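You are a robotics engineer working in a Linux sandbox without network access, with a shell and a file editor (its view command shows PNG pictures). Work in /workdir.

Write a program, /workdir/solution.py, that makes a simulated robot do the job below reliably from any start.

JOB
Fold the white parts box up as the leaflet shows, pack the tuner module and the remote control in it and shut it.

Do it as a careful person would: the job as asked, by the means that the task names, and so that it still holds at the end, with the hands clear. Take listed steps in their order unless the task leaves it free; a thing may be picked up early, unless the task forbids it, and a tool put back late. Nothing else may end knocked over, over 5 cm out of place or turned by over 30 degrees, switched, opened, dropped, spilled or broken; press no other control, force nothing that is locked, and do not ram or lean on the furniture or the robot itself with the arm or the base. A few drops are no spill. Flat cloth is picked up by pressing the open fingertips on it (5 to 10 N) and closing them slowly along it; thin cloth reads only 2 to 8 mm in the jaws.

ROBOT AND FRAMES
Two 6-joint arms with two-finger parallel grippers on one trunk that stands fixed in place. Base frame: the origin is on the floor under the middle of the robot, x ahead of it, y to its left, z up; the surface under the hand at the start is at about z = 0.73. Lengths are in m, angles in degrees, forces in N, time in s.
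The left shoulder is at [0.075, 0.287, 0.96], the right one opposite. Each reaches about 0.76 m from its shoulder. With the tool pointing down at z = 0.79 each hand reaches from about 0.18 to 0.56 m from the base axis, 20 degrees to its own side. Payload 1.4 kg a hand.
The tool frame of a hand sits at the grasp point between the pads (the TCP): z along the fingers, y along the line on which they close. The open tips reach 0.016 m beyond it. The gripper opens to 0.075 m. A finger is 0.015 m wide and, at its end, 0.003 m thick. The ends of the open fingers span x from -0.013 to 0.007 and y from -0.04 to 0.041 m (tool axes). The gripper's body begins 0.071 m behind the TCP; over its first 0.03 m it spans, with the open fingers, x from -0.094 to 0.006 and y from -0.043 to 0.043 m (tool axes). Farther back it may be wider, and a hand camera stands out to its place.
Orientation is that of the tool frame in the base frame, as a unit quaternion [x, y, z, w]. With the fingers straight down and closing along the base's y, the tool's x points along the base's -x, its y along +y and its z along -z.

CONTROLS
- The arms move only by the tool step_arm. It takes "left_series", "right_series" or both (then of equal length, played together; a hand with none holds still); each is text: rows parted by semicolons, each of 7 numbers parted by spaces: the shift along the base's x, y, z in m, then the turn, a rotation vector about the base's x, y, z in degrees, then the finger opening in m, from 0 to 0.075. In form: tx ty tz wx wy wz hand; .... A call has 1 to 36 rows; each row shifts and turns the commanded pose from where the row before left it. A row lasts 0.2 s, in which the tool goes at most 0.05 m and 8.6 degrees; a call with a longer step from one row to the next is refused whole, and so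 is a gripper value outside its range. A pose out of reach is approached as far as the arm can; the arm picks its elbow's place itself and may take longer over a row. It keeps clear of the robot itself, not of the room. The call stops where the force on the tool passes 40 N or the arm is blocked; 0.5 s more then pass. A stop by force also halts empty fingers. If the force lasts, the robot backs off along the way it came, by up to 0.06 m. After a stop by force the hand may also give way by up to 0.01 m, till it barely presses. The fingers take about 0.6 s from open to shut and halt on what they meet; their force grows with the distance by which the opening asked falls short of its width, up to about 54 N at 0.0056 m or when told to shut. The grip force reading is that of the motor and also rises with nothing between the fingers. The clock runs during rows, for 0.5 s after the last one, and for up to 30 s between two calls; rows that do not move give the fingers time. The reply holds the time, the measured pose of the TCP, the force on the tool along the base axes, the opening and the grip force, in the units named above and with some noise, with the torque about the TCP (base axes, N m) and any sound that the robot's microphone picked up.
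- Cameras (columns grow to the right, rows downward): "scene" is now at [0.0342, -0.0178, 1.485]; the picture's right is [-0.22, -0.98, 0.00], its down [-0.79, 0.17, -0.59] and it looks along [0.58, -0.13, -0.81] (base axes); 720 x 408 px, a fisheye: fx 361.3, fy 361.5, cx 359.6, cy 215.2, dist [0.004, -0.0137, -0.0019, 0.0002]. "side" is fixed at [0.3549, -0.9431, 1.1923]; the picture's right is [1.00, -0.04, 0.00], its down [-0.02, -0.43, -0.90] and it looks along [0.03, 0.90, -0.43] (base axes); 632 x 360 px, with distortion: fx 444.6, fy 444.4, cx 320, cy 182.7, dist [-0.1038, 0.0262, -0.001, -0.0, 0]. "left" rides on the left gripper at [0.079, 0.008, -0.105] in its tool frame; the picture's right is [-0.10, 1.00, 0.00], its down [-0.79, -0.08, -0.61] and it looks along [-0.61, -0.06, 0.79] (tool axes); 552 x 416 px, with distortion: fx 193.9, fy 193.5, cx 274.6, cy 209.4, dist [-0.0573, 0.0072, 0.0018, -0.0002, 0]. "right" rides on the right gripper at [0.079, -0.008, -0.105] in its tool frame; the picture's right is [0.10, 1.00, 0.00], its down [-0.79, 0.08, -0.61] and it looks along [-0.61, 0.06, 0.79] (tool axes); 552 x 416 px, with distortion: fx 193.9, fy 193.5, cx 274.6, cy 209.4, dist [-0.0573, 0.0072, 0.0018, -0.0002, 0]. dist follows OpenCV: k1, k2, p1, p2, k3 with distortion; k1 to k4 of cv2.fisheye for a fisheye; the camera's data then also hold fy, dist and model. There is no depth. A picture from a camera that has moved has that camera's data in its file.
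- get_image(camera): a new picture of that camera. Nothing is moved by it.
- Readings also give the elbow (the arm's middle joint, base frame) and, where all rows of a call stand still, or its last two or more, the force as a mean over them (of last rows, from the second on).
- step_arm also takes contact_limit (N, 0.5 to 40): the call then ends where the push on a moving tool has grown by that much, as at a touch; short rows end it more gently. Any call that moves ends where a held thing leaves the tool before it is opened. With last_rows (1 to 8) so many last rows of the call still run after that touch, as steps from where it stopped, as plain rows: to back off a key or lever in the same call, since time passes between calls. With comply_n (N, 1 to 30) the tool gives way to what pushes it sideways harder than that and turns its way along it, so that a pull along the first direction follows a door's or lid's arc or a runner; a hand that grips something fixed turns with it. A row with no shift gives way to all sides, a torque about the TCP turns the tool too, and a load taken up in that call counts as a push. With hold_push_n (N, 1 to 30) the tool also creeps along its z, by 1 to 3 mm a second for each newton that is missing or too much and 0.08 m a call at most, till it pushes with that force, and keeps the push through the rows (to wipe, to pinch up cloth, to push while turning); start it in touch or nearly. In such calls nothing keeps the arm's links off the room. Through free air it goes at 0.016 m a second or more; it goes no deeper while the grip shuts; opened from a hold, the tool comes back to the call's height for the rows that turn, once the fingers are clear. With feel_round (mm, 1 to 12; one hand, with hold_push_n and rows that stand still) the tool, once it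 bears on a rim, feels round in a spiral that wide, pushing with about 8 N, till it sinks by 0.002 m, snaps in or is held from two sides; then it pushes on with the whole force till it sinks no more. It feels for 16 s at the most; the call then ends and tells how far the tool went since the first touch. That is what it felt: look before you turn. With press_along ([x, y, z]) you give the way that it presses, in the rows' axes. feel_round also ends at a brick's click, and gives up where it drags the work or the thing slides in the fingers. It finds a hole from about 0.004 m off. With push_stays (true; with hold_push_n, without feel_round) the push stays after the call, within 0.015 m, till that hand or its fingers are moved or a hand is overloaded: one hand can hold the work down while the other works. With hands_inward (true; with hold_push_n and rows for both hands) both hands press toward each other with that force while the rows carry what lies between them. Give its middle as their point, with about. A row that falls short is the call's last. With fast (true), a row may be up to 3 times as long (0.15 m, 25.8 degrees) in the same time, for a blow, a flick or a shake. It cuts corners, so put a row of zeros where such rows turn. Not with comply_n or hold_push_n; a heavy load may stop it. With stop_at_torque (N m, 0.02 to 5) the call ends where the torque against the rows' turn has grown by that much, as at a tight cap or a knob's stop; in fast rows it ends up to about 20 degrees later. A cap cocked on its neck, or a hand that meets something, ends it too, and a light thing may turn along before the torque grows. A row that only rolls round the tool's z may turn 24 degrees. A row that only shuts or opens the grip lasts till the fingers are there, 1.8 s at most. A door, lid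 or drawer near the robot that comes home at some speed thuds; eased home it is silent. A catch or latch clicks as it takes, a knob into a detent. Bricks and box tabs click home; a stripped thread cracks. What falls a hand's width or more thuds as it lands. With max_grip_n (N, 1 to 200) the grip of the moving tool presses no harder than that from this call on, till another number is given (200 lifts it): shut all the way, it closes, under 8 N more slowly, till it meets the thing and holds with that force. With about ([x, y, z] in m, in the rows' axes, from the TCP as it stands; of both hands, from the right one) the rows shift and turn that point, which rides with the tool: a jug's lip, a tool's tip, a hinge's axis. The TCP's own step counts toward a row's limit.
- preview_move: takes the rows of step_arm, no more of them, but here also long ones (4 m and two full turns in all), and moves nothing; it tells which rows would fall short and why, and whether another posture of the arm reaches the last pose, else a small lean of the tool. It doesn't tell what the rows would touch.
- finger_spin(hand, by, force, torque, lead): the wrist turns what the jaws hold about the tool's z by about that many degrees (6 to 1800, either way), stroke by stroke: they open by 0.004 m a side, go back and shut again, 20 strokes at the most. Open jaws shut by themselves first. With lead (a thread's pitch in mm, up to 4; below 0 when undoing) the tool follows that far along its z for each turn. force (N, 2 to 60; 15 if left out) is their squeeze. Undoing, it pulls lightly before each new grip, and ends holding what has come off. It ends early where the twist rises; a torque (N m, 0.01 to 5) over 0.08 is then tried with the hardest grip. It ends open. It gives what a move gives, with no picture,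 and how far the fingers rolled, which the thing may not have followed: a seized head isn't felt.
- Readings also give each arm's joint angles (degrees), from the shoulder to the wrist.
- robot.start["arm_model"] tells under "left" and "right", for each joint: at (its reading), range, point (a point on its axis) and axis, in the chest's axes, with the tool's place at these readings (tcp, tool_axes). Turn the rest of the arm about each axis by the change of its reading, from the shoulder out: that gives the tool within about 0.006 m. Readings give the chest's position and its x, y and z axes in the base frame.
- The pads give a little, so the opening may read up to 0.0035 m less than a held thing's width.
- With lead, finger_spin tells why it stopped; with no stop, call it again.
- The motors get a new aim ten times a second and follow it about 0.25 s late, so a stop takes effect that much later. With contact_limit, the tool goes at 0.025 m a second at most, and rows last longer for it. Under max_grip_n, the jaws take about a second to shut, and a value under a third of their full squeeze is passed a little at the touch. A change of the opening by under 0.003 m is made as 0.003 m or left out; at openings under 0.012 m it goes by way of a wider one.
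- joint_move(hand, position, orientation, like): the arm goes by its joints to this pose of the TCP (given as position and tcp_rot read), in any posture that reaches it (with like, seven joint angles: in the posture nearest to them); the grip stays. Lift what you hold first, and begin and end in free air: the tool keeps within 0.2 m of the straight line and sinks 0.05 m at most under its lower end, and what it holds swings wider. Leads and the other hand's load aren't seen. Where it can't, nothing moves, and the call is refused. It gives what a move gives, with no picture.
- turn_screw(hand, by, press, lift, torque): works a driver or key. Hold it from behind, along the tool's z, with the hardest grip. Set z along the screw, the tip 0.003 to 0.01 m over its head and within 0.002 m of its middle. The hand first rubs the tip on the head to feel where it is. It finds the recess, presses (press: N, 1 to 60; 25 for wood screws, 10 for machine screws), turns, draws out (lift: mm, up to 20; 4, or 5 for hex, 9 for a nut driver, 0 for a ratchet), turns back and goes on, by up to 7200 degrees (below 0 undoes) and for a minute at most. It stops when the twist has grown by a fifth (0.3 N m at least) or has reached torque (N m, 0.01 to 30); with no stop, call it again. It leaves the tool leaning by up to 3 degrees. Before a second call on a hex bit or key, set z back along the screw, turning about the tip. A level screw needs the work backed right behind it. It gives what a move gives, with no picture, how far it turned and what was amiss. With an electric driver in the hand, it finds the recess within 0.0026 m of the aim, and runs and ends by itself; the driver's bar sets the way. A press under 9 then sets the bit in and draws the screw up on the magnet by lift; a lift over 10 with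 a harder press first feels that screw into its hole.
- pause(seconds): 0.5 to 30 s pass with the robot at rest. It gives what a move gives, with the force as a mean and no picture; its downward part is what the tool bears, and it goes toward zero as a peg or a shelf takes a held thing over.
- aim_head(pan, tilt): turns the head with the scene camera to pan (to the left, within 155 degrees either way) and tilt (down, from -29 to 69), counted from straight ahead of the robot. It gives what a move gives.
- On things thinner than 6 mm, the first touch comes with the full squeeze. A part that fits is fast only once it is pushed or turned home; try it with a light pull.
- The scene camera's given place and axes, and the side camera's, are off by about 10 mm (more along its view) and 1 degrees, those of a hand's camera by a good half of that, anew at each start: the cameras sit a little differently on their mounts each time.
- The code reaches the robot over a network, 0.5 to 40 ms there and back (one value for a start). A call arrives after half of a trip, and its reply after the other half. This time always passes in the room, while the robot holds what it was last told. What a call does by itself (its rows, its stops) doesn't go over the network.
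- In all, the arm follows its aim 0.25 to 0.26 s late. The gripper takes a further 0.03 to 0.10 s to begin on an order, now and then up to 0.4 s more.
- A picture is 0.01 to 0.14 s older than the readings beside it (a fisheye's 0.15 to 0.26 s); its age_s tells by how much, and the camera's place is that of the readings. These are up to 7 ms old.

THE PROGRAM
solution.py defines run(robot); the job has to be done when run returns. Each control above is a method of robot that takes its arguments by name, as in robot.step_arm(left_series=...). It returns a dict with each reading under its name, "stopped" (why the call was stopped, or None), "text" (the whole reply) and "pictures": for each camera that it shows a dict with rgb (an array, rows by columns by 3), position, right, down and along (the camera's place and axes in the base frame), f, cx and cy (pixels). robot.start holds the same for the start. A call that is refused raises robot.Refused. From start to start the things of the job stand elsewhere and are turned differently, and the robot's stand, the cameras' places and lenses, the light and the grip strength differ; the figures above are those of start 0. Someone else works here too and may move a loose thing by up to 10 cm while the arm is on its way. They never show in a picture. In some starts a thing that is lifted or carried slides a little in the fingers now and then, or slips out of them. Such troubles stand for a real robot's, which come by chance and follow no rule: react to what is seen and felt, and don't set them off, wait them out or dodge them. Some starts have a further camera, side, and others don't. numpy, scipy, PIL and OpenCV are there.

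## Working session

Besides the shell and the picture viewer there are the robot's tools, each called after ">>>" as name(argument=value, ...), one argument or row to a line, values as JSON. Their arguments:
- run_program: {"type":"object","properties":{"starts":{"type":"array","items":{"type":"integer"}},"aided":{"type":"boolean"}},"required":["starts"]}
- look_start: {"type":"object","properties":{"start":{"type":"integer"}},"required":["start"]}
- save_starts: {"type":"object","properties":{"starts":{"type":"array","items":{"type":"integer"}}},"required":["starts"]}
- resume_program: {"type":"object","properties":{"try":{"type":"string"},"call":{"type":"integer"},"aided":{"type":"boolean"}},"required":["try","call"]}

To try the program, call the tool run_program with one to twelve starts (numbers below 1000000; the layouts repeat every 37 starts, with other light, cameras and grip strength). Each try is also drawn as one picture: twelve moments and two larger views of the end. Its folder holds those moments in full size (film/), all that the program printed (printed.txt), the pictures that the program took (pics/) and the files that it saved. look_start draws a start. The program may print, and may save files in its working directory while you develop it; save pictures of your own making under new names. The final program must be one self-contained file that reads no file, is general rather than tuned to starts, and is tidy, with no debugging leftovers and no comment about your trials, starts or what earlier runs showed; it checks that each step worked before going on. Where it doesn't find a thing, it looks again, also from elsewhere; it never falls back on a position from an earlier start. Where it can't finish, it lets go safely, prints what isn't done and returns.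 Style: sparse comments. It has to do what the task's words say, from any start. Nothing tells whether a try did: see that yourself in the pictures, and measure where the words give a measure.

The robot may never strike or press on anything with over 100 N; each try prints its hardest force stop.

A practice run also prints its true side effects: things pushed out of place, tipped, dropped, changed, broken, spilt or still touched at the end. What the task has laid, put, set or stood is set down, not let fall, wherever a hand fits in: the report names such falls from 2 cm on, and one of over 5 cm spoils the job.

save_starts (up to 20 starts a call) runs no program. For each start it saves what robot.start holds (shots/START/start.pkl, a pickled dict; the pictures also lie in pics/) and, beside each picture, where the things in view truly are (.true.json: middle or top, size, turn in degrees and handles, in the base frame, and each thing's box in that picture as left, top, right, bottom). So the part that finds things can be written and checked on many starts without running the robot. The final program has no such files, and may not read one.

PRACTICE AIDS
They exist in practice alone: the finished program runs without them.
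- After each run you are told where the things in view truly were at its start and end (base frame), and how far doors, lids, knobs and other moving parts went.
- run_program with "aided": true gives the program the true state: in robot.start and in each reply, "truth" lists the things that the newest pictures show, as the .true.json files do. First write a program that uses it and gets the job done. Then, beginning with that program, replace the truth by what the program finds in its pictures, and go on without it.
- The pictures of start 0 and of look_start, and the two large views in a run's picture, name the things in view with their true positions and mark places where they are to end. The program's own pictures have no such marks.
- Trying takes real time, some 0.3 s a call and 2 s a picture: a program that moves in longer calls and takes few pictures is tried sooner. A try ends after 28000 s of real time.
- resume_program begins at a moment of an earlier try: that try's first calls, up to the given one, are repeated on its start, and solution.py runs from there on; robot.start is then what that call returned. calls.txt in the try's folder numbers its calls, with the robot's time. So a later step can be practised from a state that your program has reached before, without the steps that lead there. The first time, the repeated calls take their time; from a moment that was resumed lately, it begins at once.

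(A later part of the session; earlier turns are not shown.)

```bash
cd /workdir; ls; wc -l src/*.py exp/e.py; cat src/g_walls.py; cat exp/e.py
```

```text
dev
exp
pics
runs
shots
solution.py
src
start0
tools
view
  159 src/a_arm.py
  120 src/b_box.py
  288 src/c_see.py
  220 src/d_rig.py
   95 src/e_plan.py
  196 src/f_fold.py
  165 src/g_walls.py
   53 src/h_pack.py
   82 src/i_lid.py
   94 src/z_debug.py
   10 exp/e.py
 1482 total


def corner(ear):
    return (1 if 'right' in ear else -1), (1 if 'back' in ear else -1)


def sweeping(box, ear, key, angle, slack=14.0, height=24.0, out=0.0, push=0.0):
    """One finger against an ear at this angle, the other outside the ear's side wall."""
    (s, t), (side, pitch, lean, twist) = corner(ear), key
    R = rot(box.way(0, s) * lean) @ attitude(azimuth(box.way(0, -t * side)) + twist, azimuth(box.way(0, t)), pitch)
    opening, normal = 6 + slack + 42 * sin(angle), vec(s * cos(angle), t * sin(angle), 0)
    tip = TIP + (6 * side, -np.sign(R[:, 1] @ box.way(s, 0)) * (opening / 2 + 3 * (angle < 90)), 0)
    spot = vec(s * (98 + out - 42 * sin(angle)), t * (68.3 + 42 * cos(angle)), height) + normal * CARD / 2
    return Way(box.point(*spot), R, tip, opening, box.way(*-normal * push))


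def cracking(box, ear, key, angle, height=14.0, out=0.0, push=0.0):
    """The outer pad against the ear. Pushed any higher, the side wall tips in and the ear jams on the floor."""
    way = sweeping(box, ear, key, angle, 0, height, out, push).moved(box.way(0, corner(ear)[1] * 6 * cos(angle)))
    return way.but(opening=45.0, tip=vec(way.tip[0], -np.sign(way.tip[1]) * 22.5, way.tip[2]))


def plan_ear(rig, box, ear):
    card, workers = box.standing(family(PANELS[ear][0])), []
    slants = [(1, -12, 12), (-1, 30, 12)] + [(*slant, lean) for slant in ((1, 0), (1, 15), (1, 30), (-1, 41)) for lean in (3, 12)]
    for hand, (side, pitch, lean), twist in itertools.product(HANDS, slants, (0, -20, 20)):
        key = side, pitch, lean, twist
        ways = [cracking(box, ear, key, 0, out=25), cracking(box, ear, key, 60), sweeping(box, ear, key, 90, push=2),
                sweeping(box, ear, key, 150, 0)]
        cost = abs(pitch - (8 if side > 0 else 35)) / 60 + 0.4 * (side < 0) + abs(lean - 6) / 50 + abs(twist) / 50
        workers.append(Option(rig, hand, key, ways, card, cost))
    return with_holder(rig, workers, [(0, -corner(ear)[1] * y, CARD) for y in (50, 100, 150)], box.standing())


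def right_wall(rig, hand, ear, key):
    """Pushes a side wall in till its ears stand on the floor. The crease's friction keeps it there."""
    (s, t), box = corner(ear), rig.box
    R = sweeping(box, ear, key, 90).R
    tip = TIP + (6 * key[0], np.sign(R[:, 1] @ box.way(s, 0)) * 20, 0)

    def way(out, height, push=0.0):
        return Way(box.point(s * (98 + out), t * 30, height), R, tip, 40.0, box.way(-s * push, 0))
    rig.go(hand, way(22, 85), way(22, 60), way(20, 42), way(10, 42, 1), way(3, 42, 2), way(0, 42, 3), way(-1, 42, 3.5))
    note(rig, hand, 'nudged')  #D
    rig.go(hand, way(0, 42, 1.5), way(3, 42), way(14, 42), way(14, 85))
    note(rig, hand, 'left')  #D
    rig.belief.expect(PANELS[ear][0], 89, 3)


def fold_ear(rig, ear, least, aim):
    """Sweeps an ear round and squeezes it against its side wall, while the other hand holds the box."""
    margin, worker, holder = plan_ear(rig, rig.box, ear)
    if margin < 0:
        raise Trouble(f'the {ear} is out of reach')
    hand, key, wall, top = worker.hand, worker.key, PANELS[ear][0], 150
    note(rig, None, 'EAR', ear, hand, key, holder.key, round(margin, 2))  #D

    def way(*state, **more):
        return sweeping(rig.box, ear, key, *state, **more)

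    def astride(angle, *state):
        return cracking(rig.box, ear, key, angle, *state)
    rig.park(hand)
    hold(rig, holder)
    rig.approach(hand, astride(0, 85, -25))
    for _ in range(4):
        angle = rig.box.angles[ear]
        if angle >= least:
            break
        if angle < 30:
            above = astride(angle, 85, 25)
            rig.play({hand: line(rig.arms[hand].way, above) + line(above, astride(angle, 8, 20), 5)
                      + [astride(angle, 7, 10)] + [astride(a, 7 + a / 5, 0, 2) for a in np.linspace(angle, 70, 8)]})
            note(rig, hand, 'cracked')  #D
            rig.go(hand, astride(45, 20), astride(35, 24, 8), astride(35, 85, 8))
        wait, out, start = 8, 24 * np.tan(np.radians(key[2])), np.clip(angle - 35, 0, 45)
        rows = line(rig.arms[hand].way, way(start, 0, 85, 10)) + line(way(start, 0, 85, 10), way(start, 0, 14, 10), 5)
        rows += [way(a, min(a / 6, 8), 12 + a / 10, push=2) for a in np.linspace(start, 120, 10)]
        rows += [way(120 + (top - 120) * t, 8 * (1 - t), out=out * t, push=2 * (1 - t)) for t in np.linspace(0.2, 1, 5)]
        rig.play({hand: rows + [rows[-1]] * 2})
        note(rig, hand, 'top, wait %.1f' % wait)  #D
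        rig.call('pause', seconds=wait)
        rows = [way(a, 3 + (top - a) / 10, out=out) for a in np.linspace(top, 60, 9)]
        above = way(55, 16, 85, out)
        rig.play({hand: rows + through(rows[-1], above, above.moved(rig.box.way(corner(ear)[0] * -35, 0)))})
        note(rig, hand, 'up')  #D
        rig.belief.expect(ear, aim, 12)
        rig.belief.expect(wall, 83, 5)
        rig.look(hand)
    if min(rig.box.angles[name] for name in family(wall)) > 60:
        right_wall(rig, hand, ear, key)
    rig.park(hand)
    release(rig, holder.hand)


def nudging(box, panel, key, y, lean, opening=0.0, push=0.0, ahead=0.0):
    """The leading fingertip on a panel's outer face, at this y of the flat blank, the hand leaning outward."""
    (place, side, pitch), k, inward = key, NAMES.index(panel), box.way(0, -np.sign(y))
    camera = azimuth(box.way(side, 0))
    R = rot(np.cross(inward, Z) * lean) @ attitude(camera, camera, pitch)
    tip = TIP + (6 * np.sign(pitch), np.sign(R[:, 1] @ inward) * (opening / 2 + 1.5), 0)
    return Way(box.on(k, vec(place, y, 0)), R, tip, opening, box.R[k, :, 2] * push + inward * ahead)


NUDGES = list(itertools.product((0, -20, 20), (1, -1), (-25, -12, 0, 12, 25)))


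def rolling(box, key, front, roll, reach, *state):
    return nudging(box.folded({'front': front, 'top': roll / 2, 'inner': roll / 2}), 'inner', key, -136.4 - reach, *state)


def plan_roll(rig, box):
    states = [(0, 12, 70, 40), (15, 27, 46, 40, 0, 3), (90, 40, 42, 22, 70, 3), (90, 100, 38, 18, 62, 4, 1),
              (90, 180, 42, 0, 10, 0, 4)]
    card = box.standing(family('front') + ['right front ear', 'left front ear'])
    swept = np.concatenate([box.folded({'front': 90, 'top': a, 'inner': a}).standing() for a in (20, 45)])
    workers = [Option(rig, hand, key, [rolling(box, key, *state) for state in states], card, abs(key[0]) / 100 + abs(key[2]) / 60)
               for hand in HANDS for key in NUDGES]
    return with_holder(rig, workers, [(x, y, CARD) for y in (35, 20, 50) for x in (0, -40, 40)], swept)


def between(*states, count):
    """States that run evenly from each of these to the next."""
    return [state for a, b in zip(states, states[1:]) for state in np.linspace(a, b, count + 1)[1:]]


def roll_front(rig):
    """Raises the front wall, rolls its top over the ears and squeezes the inner wall home."""
    margin, worker, holder = plan_roll(rig, rig.box)
    if margin < 0:
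        raise Trouble('the front wall is out of reach')
    hand, key = worker.hand, worker.key
    note(rig, None, 'ROLL', hand, key, holder.key, round(margin, 2))  #D

    def way(*state):
        return rolling(rig.box, key, *state)

    def entry():
        box = rig.box
        spot = way(box.angles['front'], angle_of(box, 'top'), 56, 40).moved(box.way(0, -14, -12))
        return spot.moved(Z * max(TABLE + 6 - spot.p[2], 0))
    rig.park(hand)
    hold(rig, holder)
    rig.approach(hand, entry().moved(rig.box.way(0, -15, 60)))
    rig.go(hand, entry().moved(rig.box.way(0, -8, 10)), entry())
    note(rig, hand, 'entry')  #D
    front, roll = rig.box.angles['front'], angle_of(rig.box, 'top')
    states = [(front, roll, 52, 40, 0, 0, 0), (max(front, 15), roll + 15, 46, 40, 0, 2, 0),
              (max(front, 45), roll + 22, 43, 35, 0, 2, 0), (max(front, 70), roll + 24, 42, 28, 35, 2, 0),
              (88, roll + 26, 42, 22, 70, 2.3, 0), (88, max(75, roll + 30), 39, 20, 70, 5, -1),
              (89, max(100, roll + 35), 39, 18, 62, 6, 0), (90, 122, 41, 12, 46, 6.5, 3), (90, 141, 44, 7, 38, 6, 4),
              (90, 153, 45, 3, 30, 4, 4), (90, 166, 43, 0, 19, 1, 2), (90, 180, 42, 0, 8, 0, 2)]
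    rig.go(hand, entry().moved(rig.box.way(0, 14)))
    for a, b in zip(states, states[1:]):
        rig.play({hand: [way(*state) for state in between(a, b, count=5)]})
        note(rig, hand, fmt(b))  #D
    rig.play({hand: [way(90, 180, 42, 0, 10, 0, 2).but(opening=0)] * 6}, max_grip_n=25)
    note(rig, hand, 'squeezed')  #D
    last = way(90, 180, 42, 0, 10).at(TIP).but(opening=30)
    rig.play({hand: [last] * 3 + line(last, last.moved(Z * 70), 4)}, max_grip_n=200)
    note(rig, hand, 'open')  #D
    for name in ('front', 'top', 'inner', 'right side', 'left side', 'right front ear', 'left front ear'):
        rig.belief.expect(name, 90, 2)
    rig.park(hand)
    release(rig, holder.hand)
def run(robot):
    rig = begin(robot, ('039_start7', 203)); rig.picture('scene')
    step(roll_front, rig)
    rig.park(); rig.picture('scene')
    if D.angles['top'] + D.angles['inner'] < 160: return
    for n in ('right wing', 'left wing', 'flap'): step(fold, rig, n, 55, 90); step(press_over, rig, n)
    rig.park(); rig.picture('scene')
    for n in ('remote control', 'tuner module'): step(pack, rig, true_thing(n))
    rig.park(); rig.picture('scene')
    step(shut_lid, rig, [(x, -12, 20) for x in (0, -25, 25)])
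```

```bash
cd /workdir; cat src/b_box.py src/d_rig.py
```

```text
# ---------------------------------------------------------------- the box

CARD = 3.0


def cut_blank():
    """For each panel: its parent, a point on its crease, the crease's axis and its outline when flat."""
    panels = {}

    def add(name, parent, pivot, axis, corners):
        c = np.array(corners, float)
        if np.sum(c[:, 0] * np.roll(c[:, 1], -1) - c[:, 1] * np.roll(c[:, 0], -1)) < 0:
            c = c[::-1]
        panels[name] = (parent, vec(*pivot, CARD / 2), axis, c)

    def both(half):
        return half + [(-x, y) for x, y in half[::-1]]

    add('base', None, (0, 0), X, both([(96.5, -71.5), (96.5, 71.5)]))
    add('front', 'base', (0, -71.5), -X, both([(96.5, -129.6), (96.5, -71.5)]))
    add('top', 'front', (0, -129.6), -X, both([(94, -136.4), (94, -129.6)]))
    add('inner', 'top', (0, -136.4), -X,
        both([(37, -193), (37, -195.7), (68, -195.7), (68, -193), (91.1, -193), (94, -136.4)]))
    add('back', 'base', (0, 71.5), X, both([(96.5, 71.5), (96.5, 129.7)]))
    add('lid', 'back', (0, 129.7), X, both([(92, 129.7), (92, 262.6)]))
    add('flap', 'lid', (0, 262.6), X, both([(87.6, 262.6), (75.6, 312.2)]))
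    ear = np.array([(99.2, 68.3), (152.8, 68.3), (152.8, 108), (142.6, 128.4), (99.2, 128.4)])
    wing = np.array([(92, 134.3), (106, 140.1), (116.4, 148.8), (130, 167.2), (142.1, 190.9), (142.1, 236.4),
                     (92, 256.4)])
    side = np.array([(96.5, -68.3), (154.7, -68.3), (154.7, 68.3), (96.5, 68.3)])
    for s, tag in ((1, 'right '), (-1, 'left ')):
        add(tag + 'side', 'base', (s * 96.5, 0), -Y * s, side * (s, 1))
        add(tag + 'front ear', tag + 'side', (s * 126, -68.3), -X, ear * (s, -1))
        add(tag + 'back ear', tag + 'side', (s * 126, 68.3), X, ear * (s, 1))
        add(tag + 'wing', 'lid', (s * 92, 213), -Y * s, wing * (s, 1))
    return panels


PANELS = cut_blank()
NAMES = list(PANELS)


def family(name):
    """A panel and all that hang on it."""
    found = [name]
    for child, (parent, *_) in PANELS.items():
        if parent in found:
            found.append(child)
    return found


def within(corners, points):
    (x0, y0), (x1, y1) = corners.T[:, :, None], np.roll(corners, -1, 0).T[:, :, None]
    x, y = points[:, 0], points[:, 1]
    return (((y0 > y) != (y1 > y)) & (x < x0 + (x1 - x0) * (y - y0) / (y1 - y0 + 1e-9))).sum(0) % 2 == 1


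def sample_blank():
    rim, fill = [], []
    grid = np.array(list(itertools.product(range(-160, 161, 10), range(-200, 320, 10))), float)
    for k, (*_, corners) in enumerate(PANELS.values()):
        fill += [(*p, CARD / 2, k) for p in grid[within(corners, grid)]]
        for a, b in zip(corners, np.roll(corners, -1, 0)):
            count = round(norm(b - a) / 6)
            out = np.cross((*(b - a), 0), Z) / norm(b - a)
            rim += [(*(a + (b - a) * (i + 0.5) / count), CARD / 2, *out, k) for i in range(count)]
    rim = np.array(rim)
    cut = ~np.any([within(panel[3], rim[:, :3] + rim[:, 3:6]) for panel in PANELS.values()], 0)
    fill = np.r_[fill, rim[:, [0, 1, 2, 6]]]
    return rim[:, :3], rim[:, 3:6], rim[:, 6].astype(int), cut, fill[:, :3], fill[:, 3].astype(int)


RIM, RIM_OUT, RIM_PANEL, RIM_CUT, FILL, FILL_PANEL = sample_blank()
HANGS = np.array([[child in family(name) for name in NAMES[1:]] for child in NAMES])


class Shape:
    """The box at some place in the base frame, with its creases at some angles."""

    def __init__(self, x, y, yaw, angles):
        self.origin, self.yaw, self.axes, self.angles = vec(x, y, TABLE), yaw, rot(Z * yaw), dict(angles)
        R, t = [self.axes], [self.origin]
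        for name in NAMES[1:]:
            parent, pivot, axis, _ = PANELS[name]
            k, turn = NAMES.index(parent), rot(axis * angles.get(name, 0.0))
            R.append(R[k] @ turn)
            t.append(R[k] @ (pivot - turn @ pivot) + t[k])
        self.R, self.t = np.array(R), np.array(t)

    def folded(self, angles):
        return Shape(*self.origin[:2], self.yaw, {**self.angles, **angles})

    def point(self, x, y, z=0.0):
        return self.origin + self.axes @ (x, y, z)

    def way(self, x, y, z=0.0):
        return self.axes @ (x, y, z)

    def on(self, panel, points):
        return np.einsum('...ij,...j->...i', self.R[panel], points) + self.t[panel]

    def cloud(self, without=()):
        keep = ~np.isin(FILL_PANEL, [NAMES.index(name) for name in without])
        return self.on(FILL_PANEL[keep], FILL[keep])

    def standing(self, without=()):
        points = self.cloud(without)
        return points[points[:, 2] > TABLE + 6]

    def hits(self, eye, rays):
        """For each panel and ray, how far the ray goes to meet it."""
        far = np.full((len(NAMES), len(rays)), np.inf)
        for k, name in enumerate(NAMES):
            e, d = (eye - self.t[k]) @ self.R[k], rays @ self.R[k]
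            t = (CARD / 2 - e[2]) / (d[:, 2] + 1e-12)
            hit = (t > 0) & within(PANELS[name][3], e + d * t[:, None])
            far[k, hit] = t[hit]
        return far


# ---------------------------------------------------------------- moving

class Way:
    """The pose of a point that rides on the tool, the opening, and the force and torque to exert there."""

    def __init__(self, p, R, tip=ZERO, opening=OPEN, force=ZERO, torque=ZERO):
        self.p, self.R, self.tip, self.opening, self.force, self.torque = p, R, tip, opening, force, torque

    def but(self, **changes):
        return Way(**{**vars(self), **changes})

    def moved(self, shift):
        return self.but(p=self.p + shift)

    def at(self, tip):
        shift = self.R @ (tip - self.tip)
        return self.but(p=self.p + shift, tip=tip, torque=self.torque - np.cross(shift, self.force))


def line(a, b, count=None):
    a = a.at(b.tip)
    turn = rotvec(b.R @ a.R.T)
    count = count or int(max(norm(b.p - a.p) / 30, norm(turn) / 7, norm(b.force - a.force) / 4)) + 1
    return [b.but(p=a.p + (b.p - a.p) * t, R=rot(turn * t) @ a.R, force=a.force + (b.force - a.force) * t,
                  torque=a.torque + (b.torque - a.torque) * t) for t in np.arange(1, count + 1) / count]


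def through(*ways):
    return [way for a, b in zip(ways, ways[1:]) for way in line(a, b)]


def raised(hand, q, height):
    """The posture with the wrist lifted till the hand is above this height."""
    q, pitch = q.copy(), q[1:4].sum()
    for _ in range(8):
        points, axes, p, R = chain(hand, q)
        balls = hand_balls(p, R, OPEN)
        short = np.clip(height - (balls[:, 2] - balls[:, 3]).min(), 0, 40)
        if short < 1:
            break
        moves = np.radians(np.cross(axes[1], points[3] - points[1:3]))
        q[1:3] += np.linalg.solve([moves @ np.cross(axes[1], Z), moves[:, 2]], [0, short])
        q[2] = max(q[2], 25)
        q[3] = np.clip(pitch - q[1] - q[2], LOW[3] + 4, HIGH[3] - 4)
    return q


class Arm:
    """The joints are springs with friction, so each command lies beyond its aim by the load and the friction."""

    def __init__(self, hand, belief, reply):
        self.hand, self.belief = hand, belief
        self.read(reply)
        self.command, self.way = self.pose, Way(*self.pose)
        self.park = inverse(hand, vec(300, 340 if hand == 'left' else -340, 940), DOWN)

    def read(self, reply):
        self.pose = (vec(*reply[self.hand + '_position']) * 1000,
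                     Rotation.from_quat(reply[self.hand + '_tcp_rot']).as_matrix())
        self.q, self.width = inverse(self.hand, *self.pose), reply[self.hand + '_grip_width'] * 1000

    @property
    def error(self):
        return self.belief.x[SLOTS[self.hand]]

    def here(self):
        return Way(*forward(self.hand, self.q + self.error), opening=self.way.opening).at(self.way.tip)

    def balls(self):
        return arm_balls(self.hand, self.q + self.error, self.width)

    def joints(self, way):
        q = inverse(self.hand, way.p - way.R @ way.tip, way.R)
        return None if q is None else q - self.error

    def strain(self, q, way):
        if not (way.force.any() or way.torque.any()):
            return 0
        return jacobian(self.hand, q, way.tip).T @ np.r_[way.force, way.torque] / STIFFNESS

    def commands(self, ways):
        last, drag = self.q, np.clip((inverse(self.hand, *self.command) - self.q) / FRICTION, -1, 1)
        for way in ways:
            q = self.joints(way)
            if q is None or (q < LOW).any() or (q > HIGH).any():
                raise Trouble(f'the {self.hand} hand does not reach its aim')
            last, drag = q, np.clip(drag + (q - last) / 0.1, -1, 1)
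            yield forward(self.hand, np.clip(q + FRICTION * drag + self.strain(q, way), LOW + 0.5, HIGH - 0.5))

    def route(self, goal, height):
        """Up, across by the joints, and down."""
        first, last = self.q + self.error, self.joints(goal) + self.error
        a, b = raised(self.hand, first, height), raised(self.hand, last, height)
        across = [raised(self.hand, q, height) for q in np.linspace(a, b, int(abs(b - a).max() / 3) + 2)[1:]]
        ways = [self.here().at(ZERO)]
        for k, q in enumerate([*np.linspace(first, a, 8), *across, *np.linspace(b, last, 8)]):
            way = Way(*forward(self.hand, q), opening=self.way.opening if k < 8 else goal.opening)
            if norm(way.p - ways[-1].p) > 24 or norm(rotvec(way.R @ ways[-1].R.T)) > 4.5:
                ways.append(way)
        return ways[1:] + [goal]


class Rig:
    def __init__(self, robot):
        self.robot, self.reply, self.carrying = robot, robot.start, None
        self.belief = Belief({hand: fit_mount(robot.start['pictures'][hand], hand) for hand in HANDS})
        self.arms = {hand: Arm(hand, self.belief, robot.start) for hand in HANDS}

    @property
    def box(self):
        return self.belief.shape()

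    def call(self, control, **arguments):
        try:
            reply = getattr(self.robot, control)(**arguments)
        except self.robot.Refused as refusal:
            raise Trouble(f'{control} was refused: {refusal}') from None
        if 'left_position' in reply:
            self.reply = reply
            for arm in self.arms.values():
                arm.read(reply)
        return reply

    def attempt(self, paths, **options):
        """Plays the ways of one or both hands. Returns why they were cut short, if they were, and what is left."""
        count = max(map(len, paths.values()))
        paths = {hand: list(ways) + [ways[-1]] * (count - len(ways)) for hand, ways in paths.items()}
        poses = {hand: [self.arms[hand].command, *self.arms[hand].commands(ways)] for hand, ways in paths.items()}
        rows, aims, stop, reached = {hand: [] for hand in paths}, [], None, count - 1
        for k in range(count):
            steps = {hand: (p[k + 1][0] - p[k][0], rotvec(p[k + 1][1] @ p[k][1].T)) for hand, p in poses.items()}
            parts = int(max(max(norm(shift) / 48, norm(turn) / 8.4) for shift, turn in steps.values())) + 1
            aims += [k] * parts
            for hand, (shift, turn) in steps.items():
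                row = *shift / parts / 1000, *turn / parts, np.clip(paths[hand][k].opening, 0, OPEN) / 1000
                rows[hand] += [' '.join(f'{v:.6f}' for v in row)] * parts
        for i in range(0, len(aims), 36):
            reply = self.call('step_arm', **{hand + '_series': ';'.join(rows[hand][i:i + 36]) for hand in rows}, **options)
            stop = reply['stopped'] or 'out of reach' in reply['text'] and 'out of reach'
            if stop:
                row = re.search(r'row (\d+)', stop)
                reached = aims[min(i + (int(row[1]) - 1 if row else 0), len(aims) - 1)]
                break
        for hand in paths:
            arm = self.arms[hand]
            arm.command, arm.way = poses[hand][-1], paths[hand][-1]
            if stop:
                arm.way = arm.here().but(opening=arm.width)
        if stop == 'out of reach':
            for hand in paths:
                self.rest(hand)
        elif stop:
            for arm in self.arms.values():
                arm.command = arm.pose
        return stop, {hand: ways[reached:] for hand, ways in paths.items()}

    def play(self, paths, **options):
        """Card that springs off the pads is reported as a lost load. With nothing carried, the move goes on."""
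        for _ in range(5):
            stop, paths = self.attempt(paths, **options)
            if not stop:
                return
            if 'left the tool' not in stop or self.carrying:
                break
            for hand, arm in self.arms.items():
                if arm.way.force.any():
                    self.attempt({hand: line(arm.way.but(force=ZERO), arm.way)})
        raise Trouble(f'a move was cut short: {stop}')

    def go(self, hand, *ways, **options):
        self.play({hand: through(self.arms[hand].way, *ways)}, **options)

    def rest(self, hand):
        """Ties the command to the pose that the arm has, as rows only ever add to it."""
        arm = self.arms[hand]
        p, R = arm.pose
        self.call('joint_move', hand=hand, position=list(p / 1000), orientation=list(Rotation.from_matrix(R).as_quat()),
                  like=list(self.reply[hand + '_joint angles']))
        arm.command, arm.way = (p, R), arm.here()

    def travel(self, goals):
        """Takes hands over the box to these ways, or to their parking places where there is none."""
        height, paths = max(self.box.cloud()[:, 2].max(), TABLE + 55) + 30, {}
        for hand, goal in goals.items():
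            arm = self.arms[hand]
            goal = goal or Way(*forward(hand, arm.park + arm.error))
            if abs(arm.joints(goal) - arm.q).max() > 2 or abs(goal.opening - arm.way.opening) > 1:
                paths[hand] = arm.route(goal, height)
        if paths:
            self.play(paths)

    def park(self, *hands):
        self.travel(dict.fromkeys(hands or HANDS))

    def picture(self, name):
        return Camera(self.call('get_image', camera=name)['pictures'][name])

    def blockers(self, name):
        return np.concatenate([np.delete(arm.balls(), np.s_[BARE:len(HAND)], 0) if hand == name
                               else arm.balls() * (1, 1, 1, 1.2) for hand, arm in self.arms.items()])

    def glance(self, name, **options):
        q = self.arms[name].q if name in HANDS else None
        found = self.belief.update(name, self.picture(name), q, self.blockers(name), **options)
        for arm in self.arms.values():
            if not arm.way.force.any():
                arm.way = arm.here()
        return found

    def look(self, hand):
        """Brings the belief up to date by the camera of a hand that is in free air."""
        self.rest(hand)
        if not self.glance(hand):
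            raise Trouble('the box is not where it was')

    def approach(self, hand, way):
        self.travel({hand: way})
        self.look(hand)
```

```bash
cd /workdir; cat src/a_arm.py src/e_plan.py
```

```text
"""Folds the parts box, packs the tuner module and the remote control in it and shuts it.

Lengths are in mm, angles in degrees, forces in N. The box frame has its origin under the middle
of the base, X toward the right side, Y toward the lid and Z up.
"""
import copy
import itertools
import re

import cv2
import numpy as np
from numpy.linalg import norm
from scipy.ndimage import map_coordinates
from scipy.optimize import least_squares
from scipy.spatial.distance import cdist
from scipy.spatial.transform import Rotation

HANDS = ('left', 'right')
TABLE = 730.0
X, Y, Z = np.eye(3)
ZERO = np.zeros(3)


class Trouble(Exception):
    pass


def vec(*v):
    return np.array(v, float)


def sin(a):
    return np.sin(np.radians(a))


def cos(a):
    return np.cos(np.radians(a))


def rot(v):
    return cv2.Rodrigues(np.radians(v))[0]


def rotvec(R):
    return Rotation.from_matrix(R).as_rotvec(degrees=True)


def azimuth(v):
    return np.degrees(np.arctan2(v[1], v[0]))


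def wrap(a):
    return (a + 180) % 360 - 180


def dot(a, b):
    return (a * b).sum(-1)


def other(hand):
    return HANDS[hand == 'left']


# ---------------------------------------------------------------- arms

LOW = vec(-148, -88, 2, -88, 2, -118)
HIGH = vec(173, 118, 175, 88, 178, 118)
STIFFNESS = np.radians(vec(80, 80, 80, 10, 10, 10)) * 1000
FRICTION = vec(0.27, 0.78, 0.5, 0.33, 0.43, 0.42)
DOWN = np.diag([-1.0, 1, -1])
OPEN = 75.0
TIP = vec(0, 0, 15)


def chain(hand, q):
    """Points on the six joint axes, the axes, and the pose of the tool."""
    s = 1 if hand == 'right' else -1
    root = vec(60, -s * 300, 960)
    R = rot(Z * s * q[0])
    pitch = R[:, 1]
    points = [root, root + R @ (20, 0, 0)]
    for turn, link in zip(q[1:4], ((0, 0, 264), (-60, 0, 245), (0, 0, 74))):
        R = R @ rot(Y * turn)
        points.append(points[-1] + R @ link)
    sway = R[:, 0] * s
    R = R @ rot(X * s * (q[4] - 90)) @ rot(Z * s * q[5])
    axes = [Z * s, pitch, pitch, pitch, sway, R[:, 2] * s]
    return np.array(points + points[-1:]), np.array(axes), points[-1] + R @ (44, 0, 166), R


def forward(hand, q):
    return chain(hand, q)[2:]


def inverse(hand, p, R):
    s = 1 if hand == 'right' else -1
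    cross = p - R @ (44, 0, 166) - (60, -s * 300, 960)
    yaw = azimuth(cross)
    L = rot(-Z * yaw) @ R
    pitch = azimuth((L[2, 2], L[0, 2])) % 360
    out, up = np.hypot(*cross[:2]) - 20 - 74 * sin(pitch), cross[2] - 74 * cos(pitch)
    fore = np.hypot(245, 60)
    c = (out ** 2 + up ** 2 - 264 ** 2 - fore ** 2) / (2 * 264 * fore)
    if abs(c) > 1:
        return None
    bend = np.degrees(np.arccos(c))
    shoulder = azimuth((up, out)) - azimuth((264 + fore * c, fore * sin(bend)))
    elbow = bend + azimuth((245, 60))
    sway = np.degrees(np.arcsin(np.clip(-L[1, 2], -1, 1)))
    return vec(s * yaw, shoulder, elbow, pitch - shoulder - elbow, 90 + s * sway, s * azimuth((L[1, 1], L[1, 0])))


def jacobian(hand, q, tip=ZERO):
    points, axes, p, R = chain(hand, q)
    return np.c_[np.cross(axes, p + R @ tip - points), axes].T


def hand_shape():
    """Balls that cover a gripper: place, radius, and which finger they ride on. The camera comes last."""
    balls = []
    for z, r, xs in ((11, 4, (2, -2)), (3, 5, (1, -7)), (-8, 7, (0, -10, -17)), (-22, 9, (-2, -16, -29)),
                     (-40, 11, (-4, -24, -44)), (-58, 13, (-7, -30, -55, -78))):
        balls += [(x, s * r * 0.8, z, r, s) for x in xs for s in (1, -1)]
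    balls += [(x, y, -76, 14, 0) for x in (-8, -44, -80) for y in (-32, 0, 32)]
    balls += [(-44, 0, z, 35, 0) for z in (-105, -135, -165)] + [(-86, 0, -98, 17, 0)]
    balls += [(x, 0, -122, 10, 0) for x in (5, 25, 45, 65)] + [(88, 0, -119, 24, 0)]
    return np.array(balls, float)


HAND = hand_shape()
BARE = len(HAND) - 5


def hand_balls(p, R, opening):
    return np.c_[p + (HAND[:, :3] + np.outer(HAND[:, 4], Y * opening / 2)) @ R.T, HAND[:, 3]]


def arm_balls(hand, q, opening):
    """The hand, then five balls on the upper arm, then the forearm and the wrist."""
    (_, shoulder, elbow, wrist, cross, _), axes, p, R = chain(hand, q)
    u = np.linspace(0, 1, 7)[:, None]
    root = elbow + rot(axes[1] * (q[1] + q[2])) @ (np.cross(axes[1], Z) * -60 + Z * 30)
    motor = cross - np.outer((40, 68), axes[4] * axes[0][2])
    links = np.r_[shoulder + (elbow - shoulder) * u[2:], root + (wrist - root) * u, motor]
    return np.r_[hand_balls(p, R, opening), np.c_[links, [42] * 5 + [52, 54, 54, 48, 40, 38, 48, 35, 40]]]


def gap(a, b):
    return (cdist(a[:, :3], b[:, :3]) - a[:, 3:] - b[:, 3]).min()


def chest_gap(balls):
    ahead, off = balls[:, 0] - 180, np.maximum(820 - balls[:, 2], balls[:, 2] - 890)
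    return (np.hypot(np.maximum(ahead, 0), np.maximum(off, 0)) - balls[:, 3]).min()


def attitude(camera, toward=0, tilt=0):
    """Fingers down, the camera's side toward one azimuth and the hand's top tilted toward another."""
    return rot(rot(Z * toward) @ Y * tilt) @ rot(Z * (camera + 180)) @ DOWN


# ---------------------------------------------------------------- choosing postures

class Option:
    """One way to do a step: the room that the arm takes for it, and its least margin (1 is ample)."""

    def __init__(self, rig, hand, key, ways, card, cost=0.0, passing=()):
        self.hand, self.key, self.cost = hand, key, cost
        self.margin, rooms = 1.2, []
        arm, upper = rig.arms[hand], np.s_[len(HAND):len(HAND) + 5]
        for way in ways:
            q = arm.joints(way)
            if q is None:
                self.margin = -9
                break
            aim = q + arm.strain(q, way)
            self.limit((np.minimum(q, aim) - LOW) / 10, (HIGH - np.maximum(q, aim)) / 10, (min(q[2], aim[2]) - 30) / 20)
            if self.margin < 0:
                self.margin -= 1
                break
            balls = arm_balls(hand, q + arm.error, way.opening)
            gripper = balls[:len(HAND)]
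            self.limit(chest_gap(np.delete(balls, upper, 0)) / 20,
                       (rig.belief.table[1] + 0.35 * (balls[:, 2] - TABLE) - balls[:, 0] - balls[:, 3]) / 15,
                       (gripper[:, 2] - gripper[:, 3] - TABLE - 3)[HAND[:, 2] < -30] / 10)
            if len(card):
                self.limit((cdist(gripper[:, :3], card).min(1) - gripper[:, 3]) / 12)
            rooms.append(balls)
            if way.force.any():
                # The robot keeps its commanded pose clear of itself, and takes a far one for being blocked.
                rooms.append(np.delete(arm_balls(hand, aim, way.opening), np.s_[BARE:upper.stop], 0))
                (p, R), (far, turned) = forward(hand, q), forward(hand, aim)
                stretch = max(norm(far - p) / 130, norm(rotvec(turned @ R.T)) / 23.5)
                self.limit(chest_gap(rooms[-1]) / 20, ((1.7 if way in passing else 1) - stretch) / 0.2)
        self.room = np.concatenate(rooms) if self.margin > -1 else None

    def limit(self, *margins):
        self.margin = min(self.margin, *map(np.min, margins))

    @property
    def worth(self):
        return 3 * min(self.margin, 1) - self.cost


def best(options):
    return max(options, key=lambda option: option.worth)


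def best_pair(workers, holders):
    """The worth and margin of the best two options that keep the arms apart, and the two."""
    workers, holders = (sorted((o for o in options if o.margin > -1), key=lambda o: -o.worth)
                        for options in (workers, holders))
    found = (-np.inf, -9, None, None)
    for a in workers:
        for b in holders:
            if min(a.worth - b.cost, b.worth - a.cost) > found[0]:
                margin = min(a.margin, b.margin, gap(a.room, b.room) / 25, 1)
                found = max(found, (3 * margin - a.cost - b.cost, margin, a, b), key=lambda f: f[0])
    return found


def holding(box, key, push=0.0):
    """Shut fingers that press on a spot of the box."""
    spot, toward, tilt, camera = key
    return Way(box.point(*spot), attitude(toward + camera, toward, tilt), TIP, 0.0, -Z * push)


def holders(rig, hand, spots, card, push=18):
    box, side = rig.box, 1 if hand == 'left' else -1
    keys = itertools.product(spots, side * vec(50, 90, 130), (10, 25, 40), (0, -45, 45, -90, 90))
    return [Option(rig, hand, key, [holding(box, key, push)], card, key[2] / 100 + spots.index(key[0]) * 0.03) for key in keys]


def with_holder(rig, workers, spots, card, push=18):
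    """The best of these options together with a hold by the other hand."""
    found = [(-np.inf, -9, None, None)]
    for hand in HANDS:
        own = [option for option in workers if option.hand == hand and option.margin > 0]
        if own:
            found.append(best_pair(own, holders(rig, other(hand), spots, card, push)))
    return max(found, key=lambda f: f[0])[1:]


def hold(rig, option, push=18):
    hand, key = option.hand, option.key
    rig.approach(hand, holding(rig.box, key).moved(Z * 75))
    way = holding(rig.box, key)
    rig.go(hand, way.moved(Z * 6), way.moved(Z * 2), way, way.but(force=-Z * push))


def release(rig, hand):
    way = rig.arms[hand].way.but(force=ZERO, torque=ZERO)
    up = -way.R[:, 2]
    rig.go(hand, way, way.moved(Z * 8), way.moved(Z * 8 + up * 70))
```

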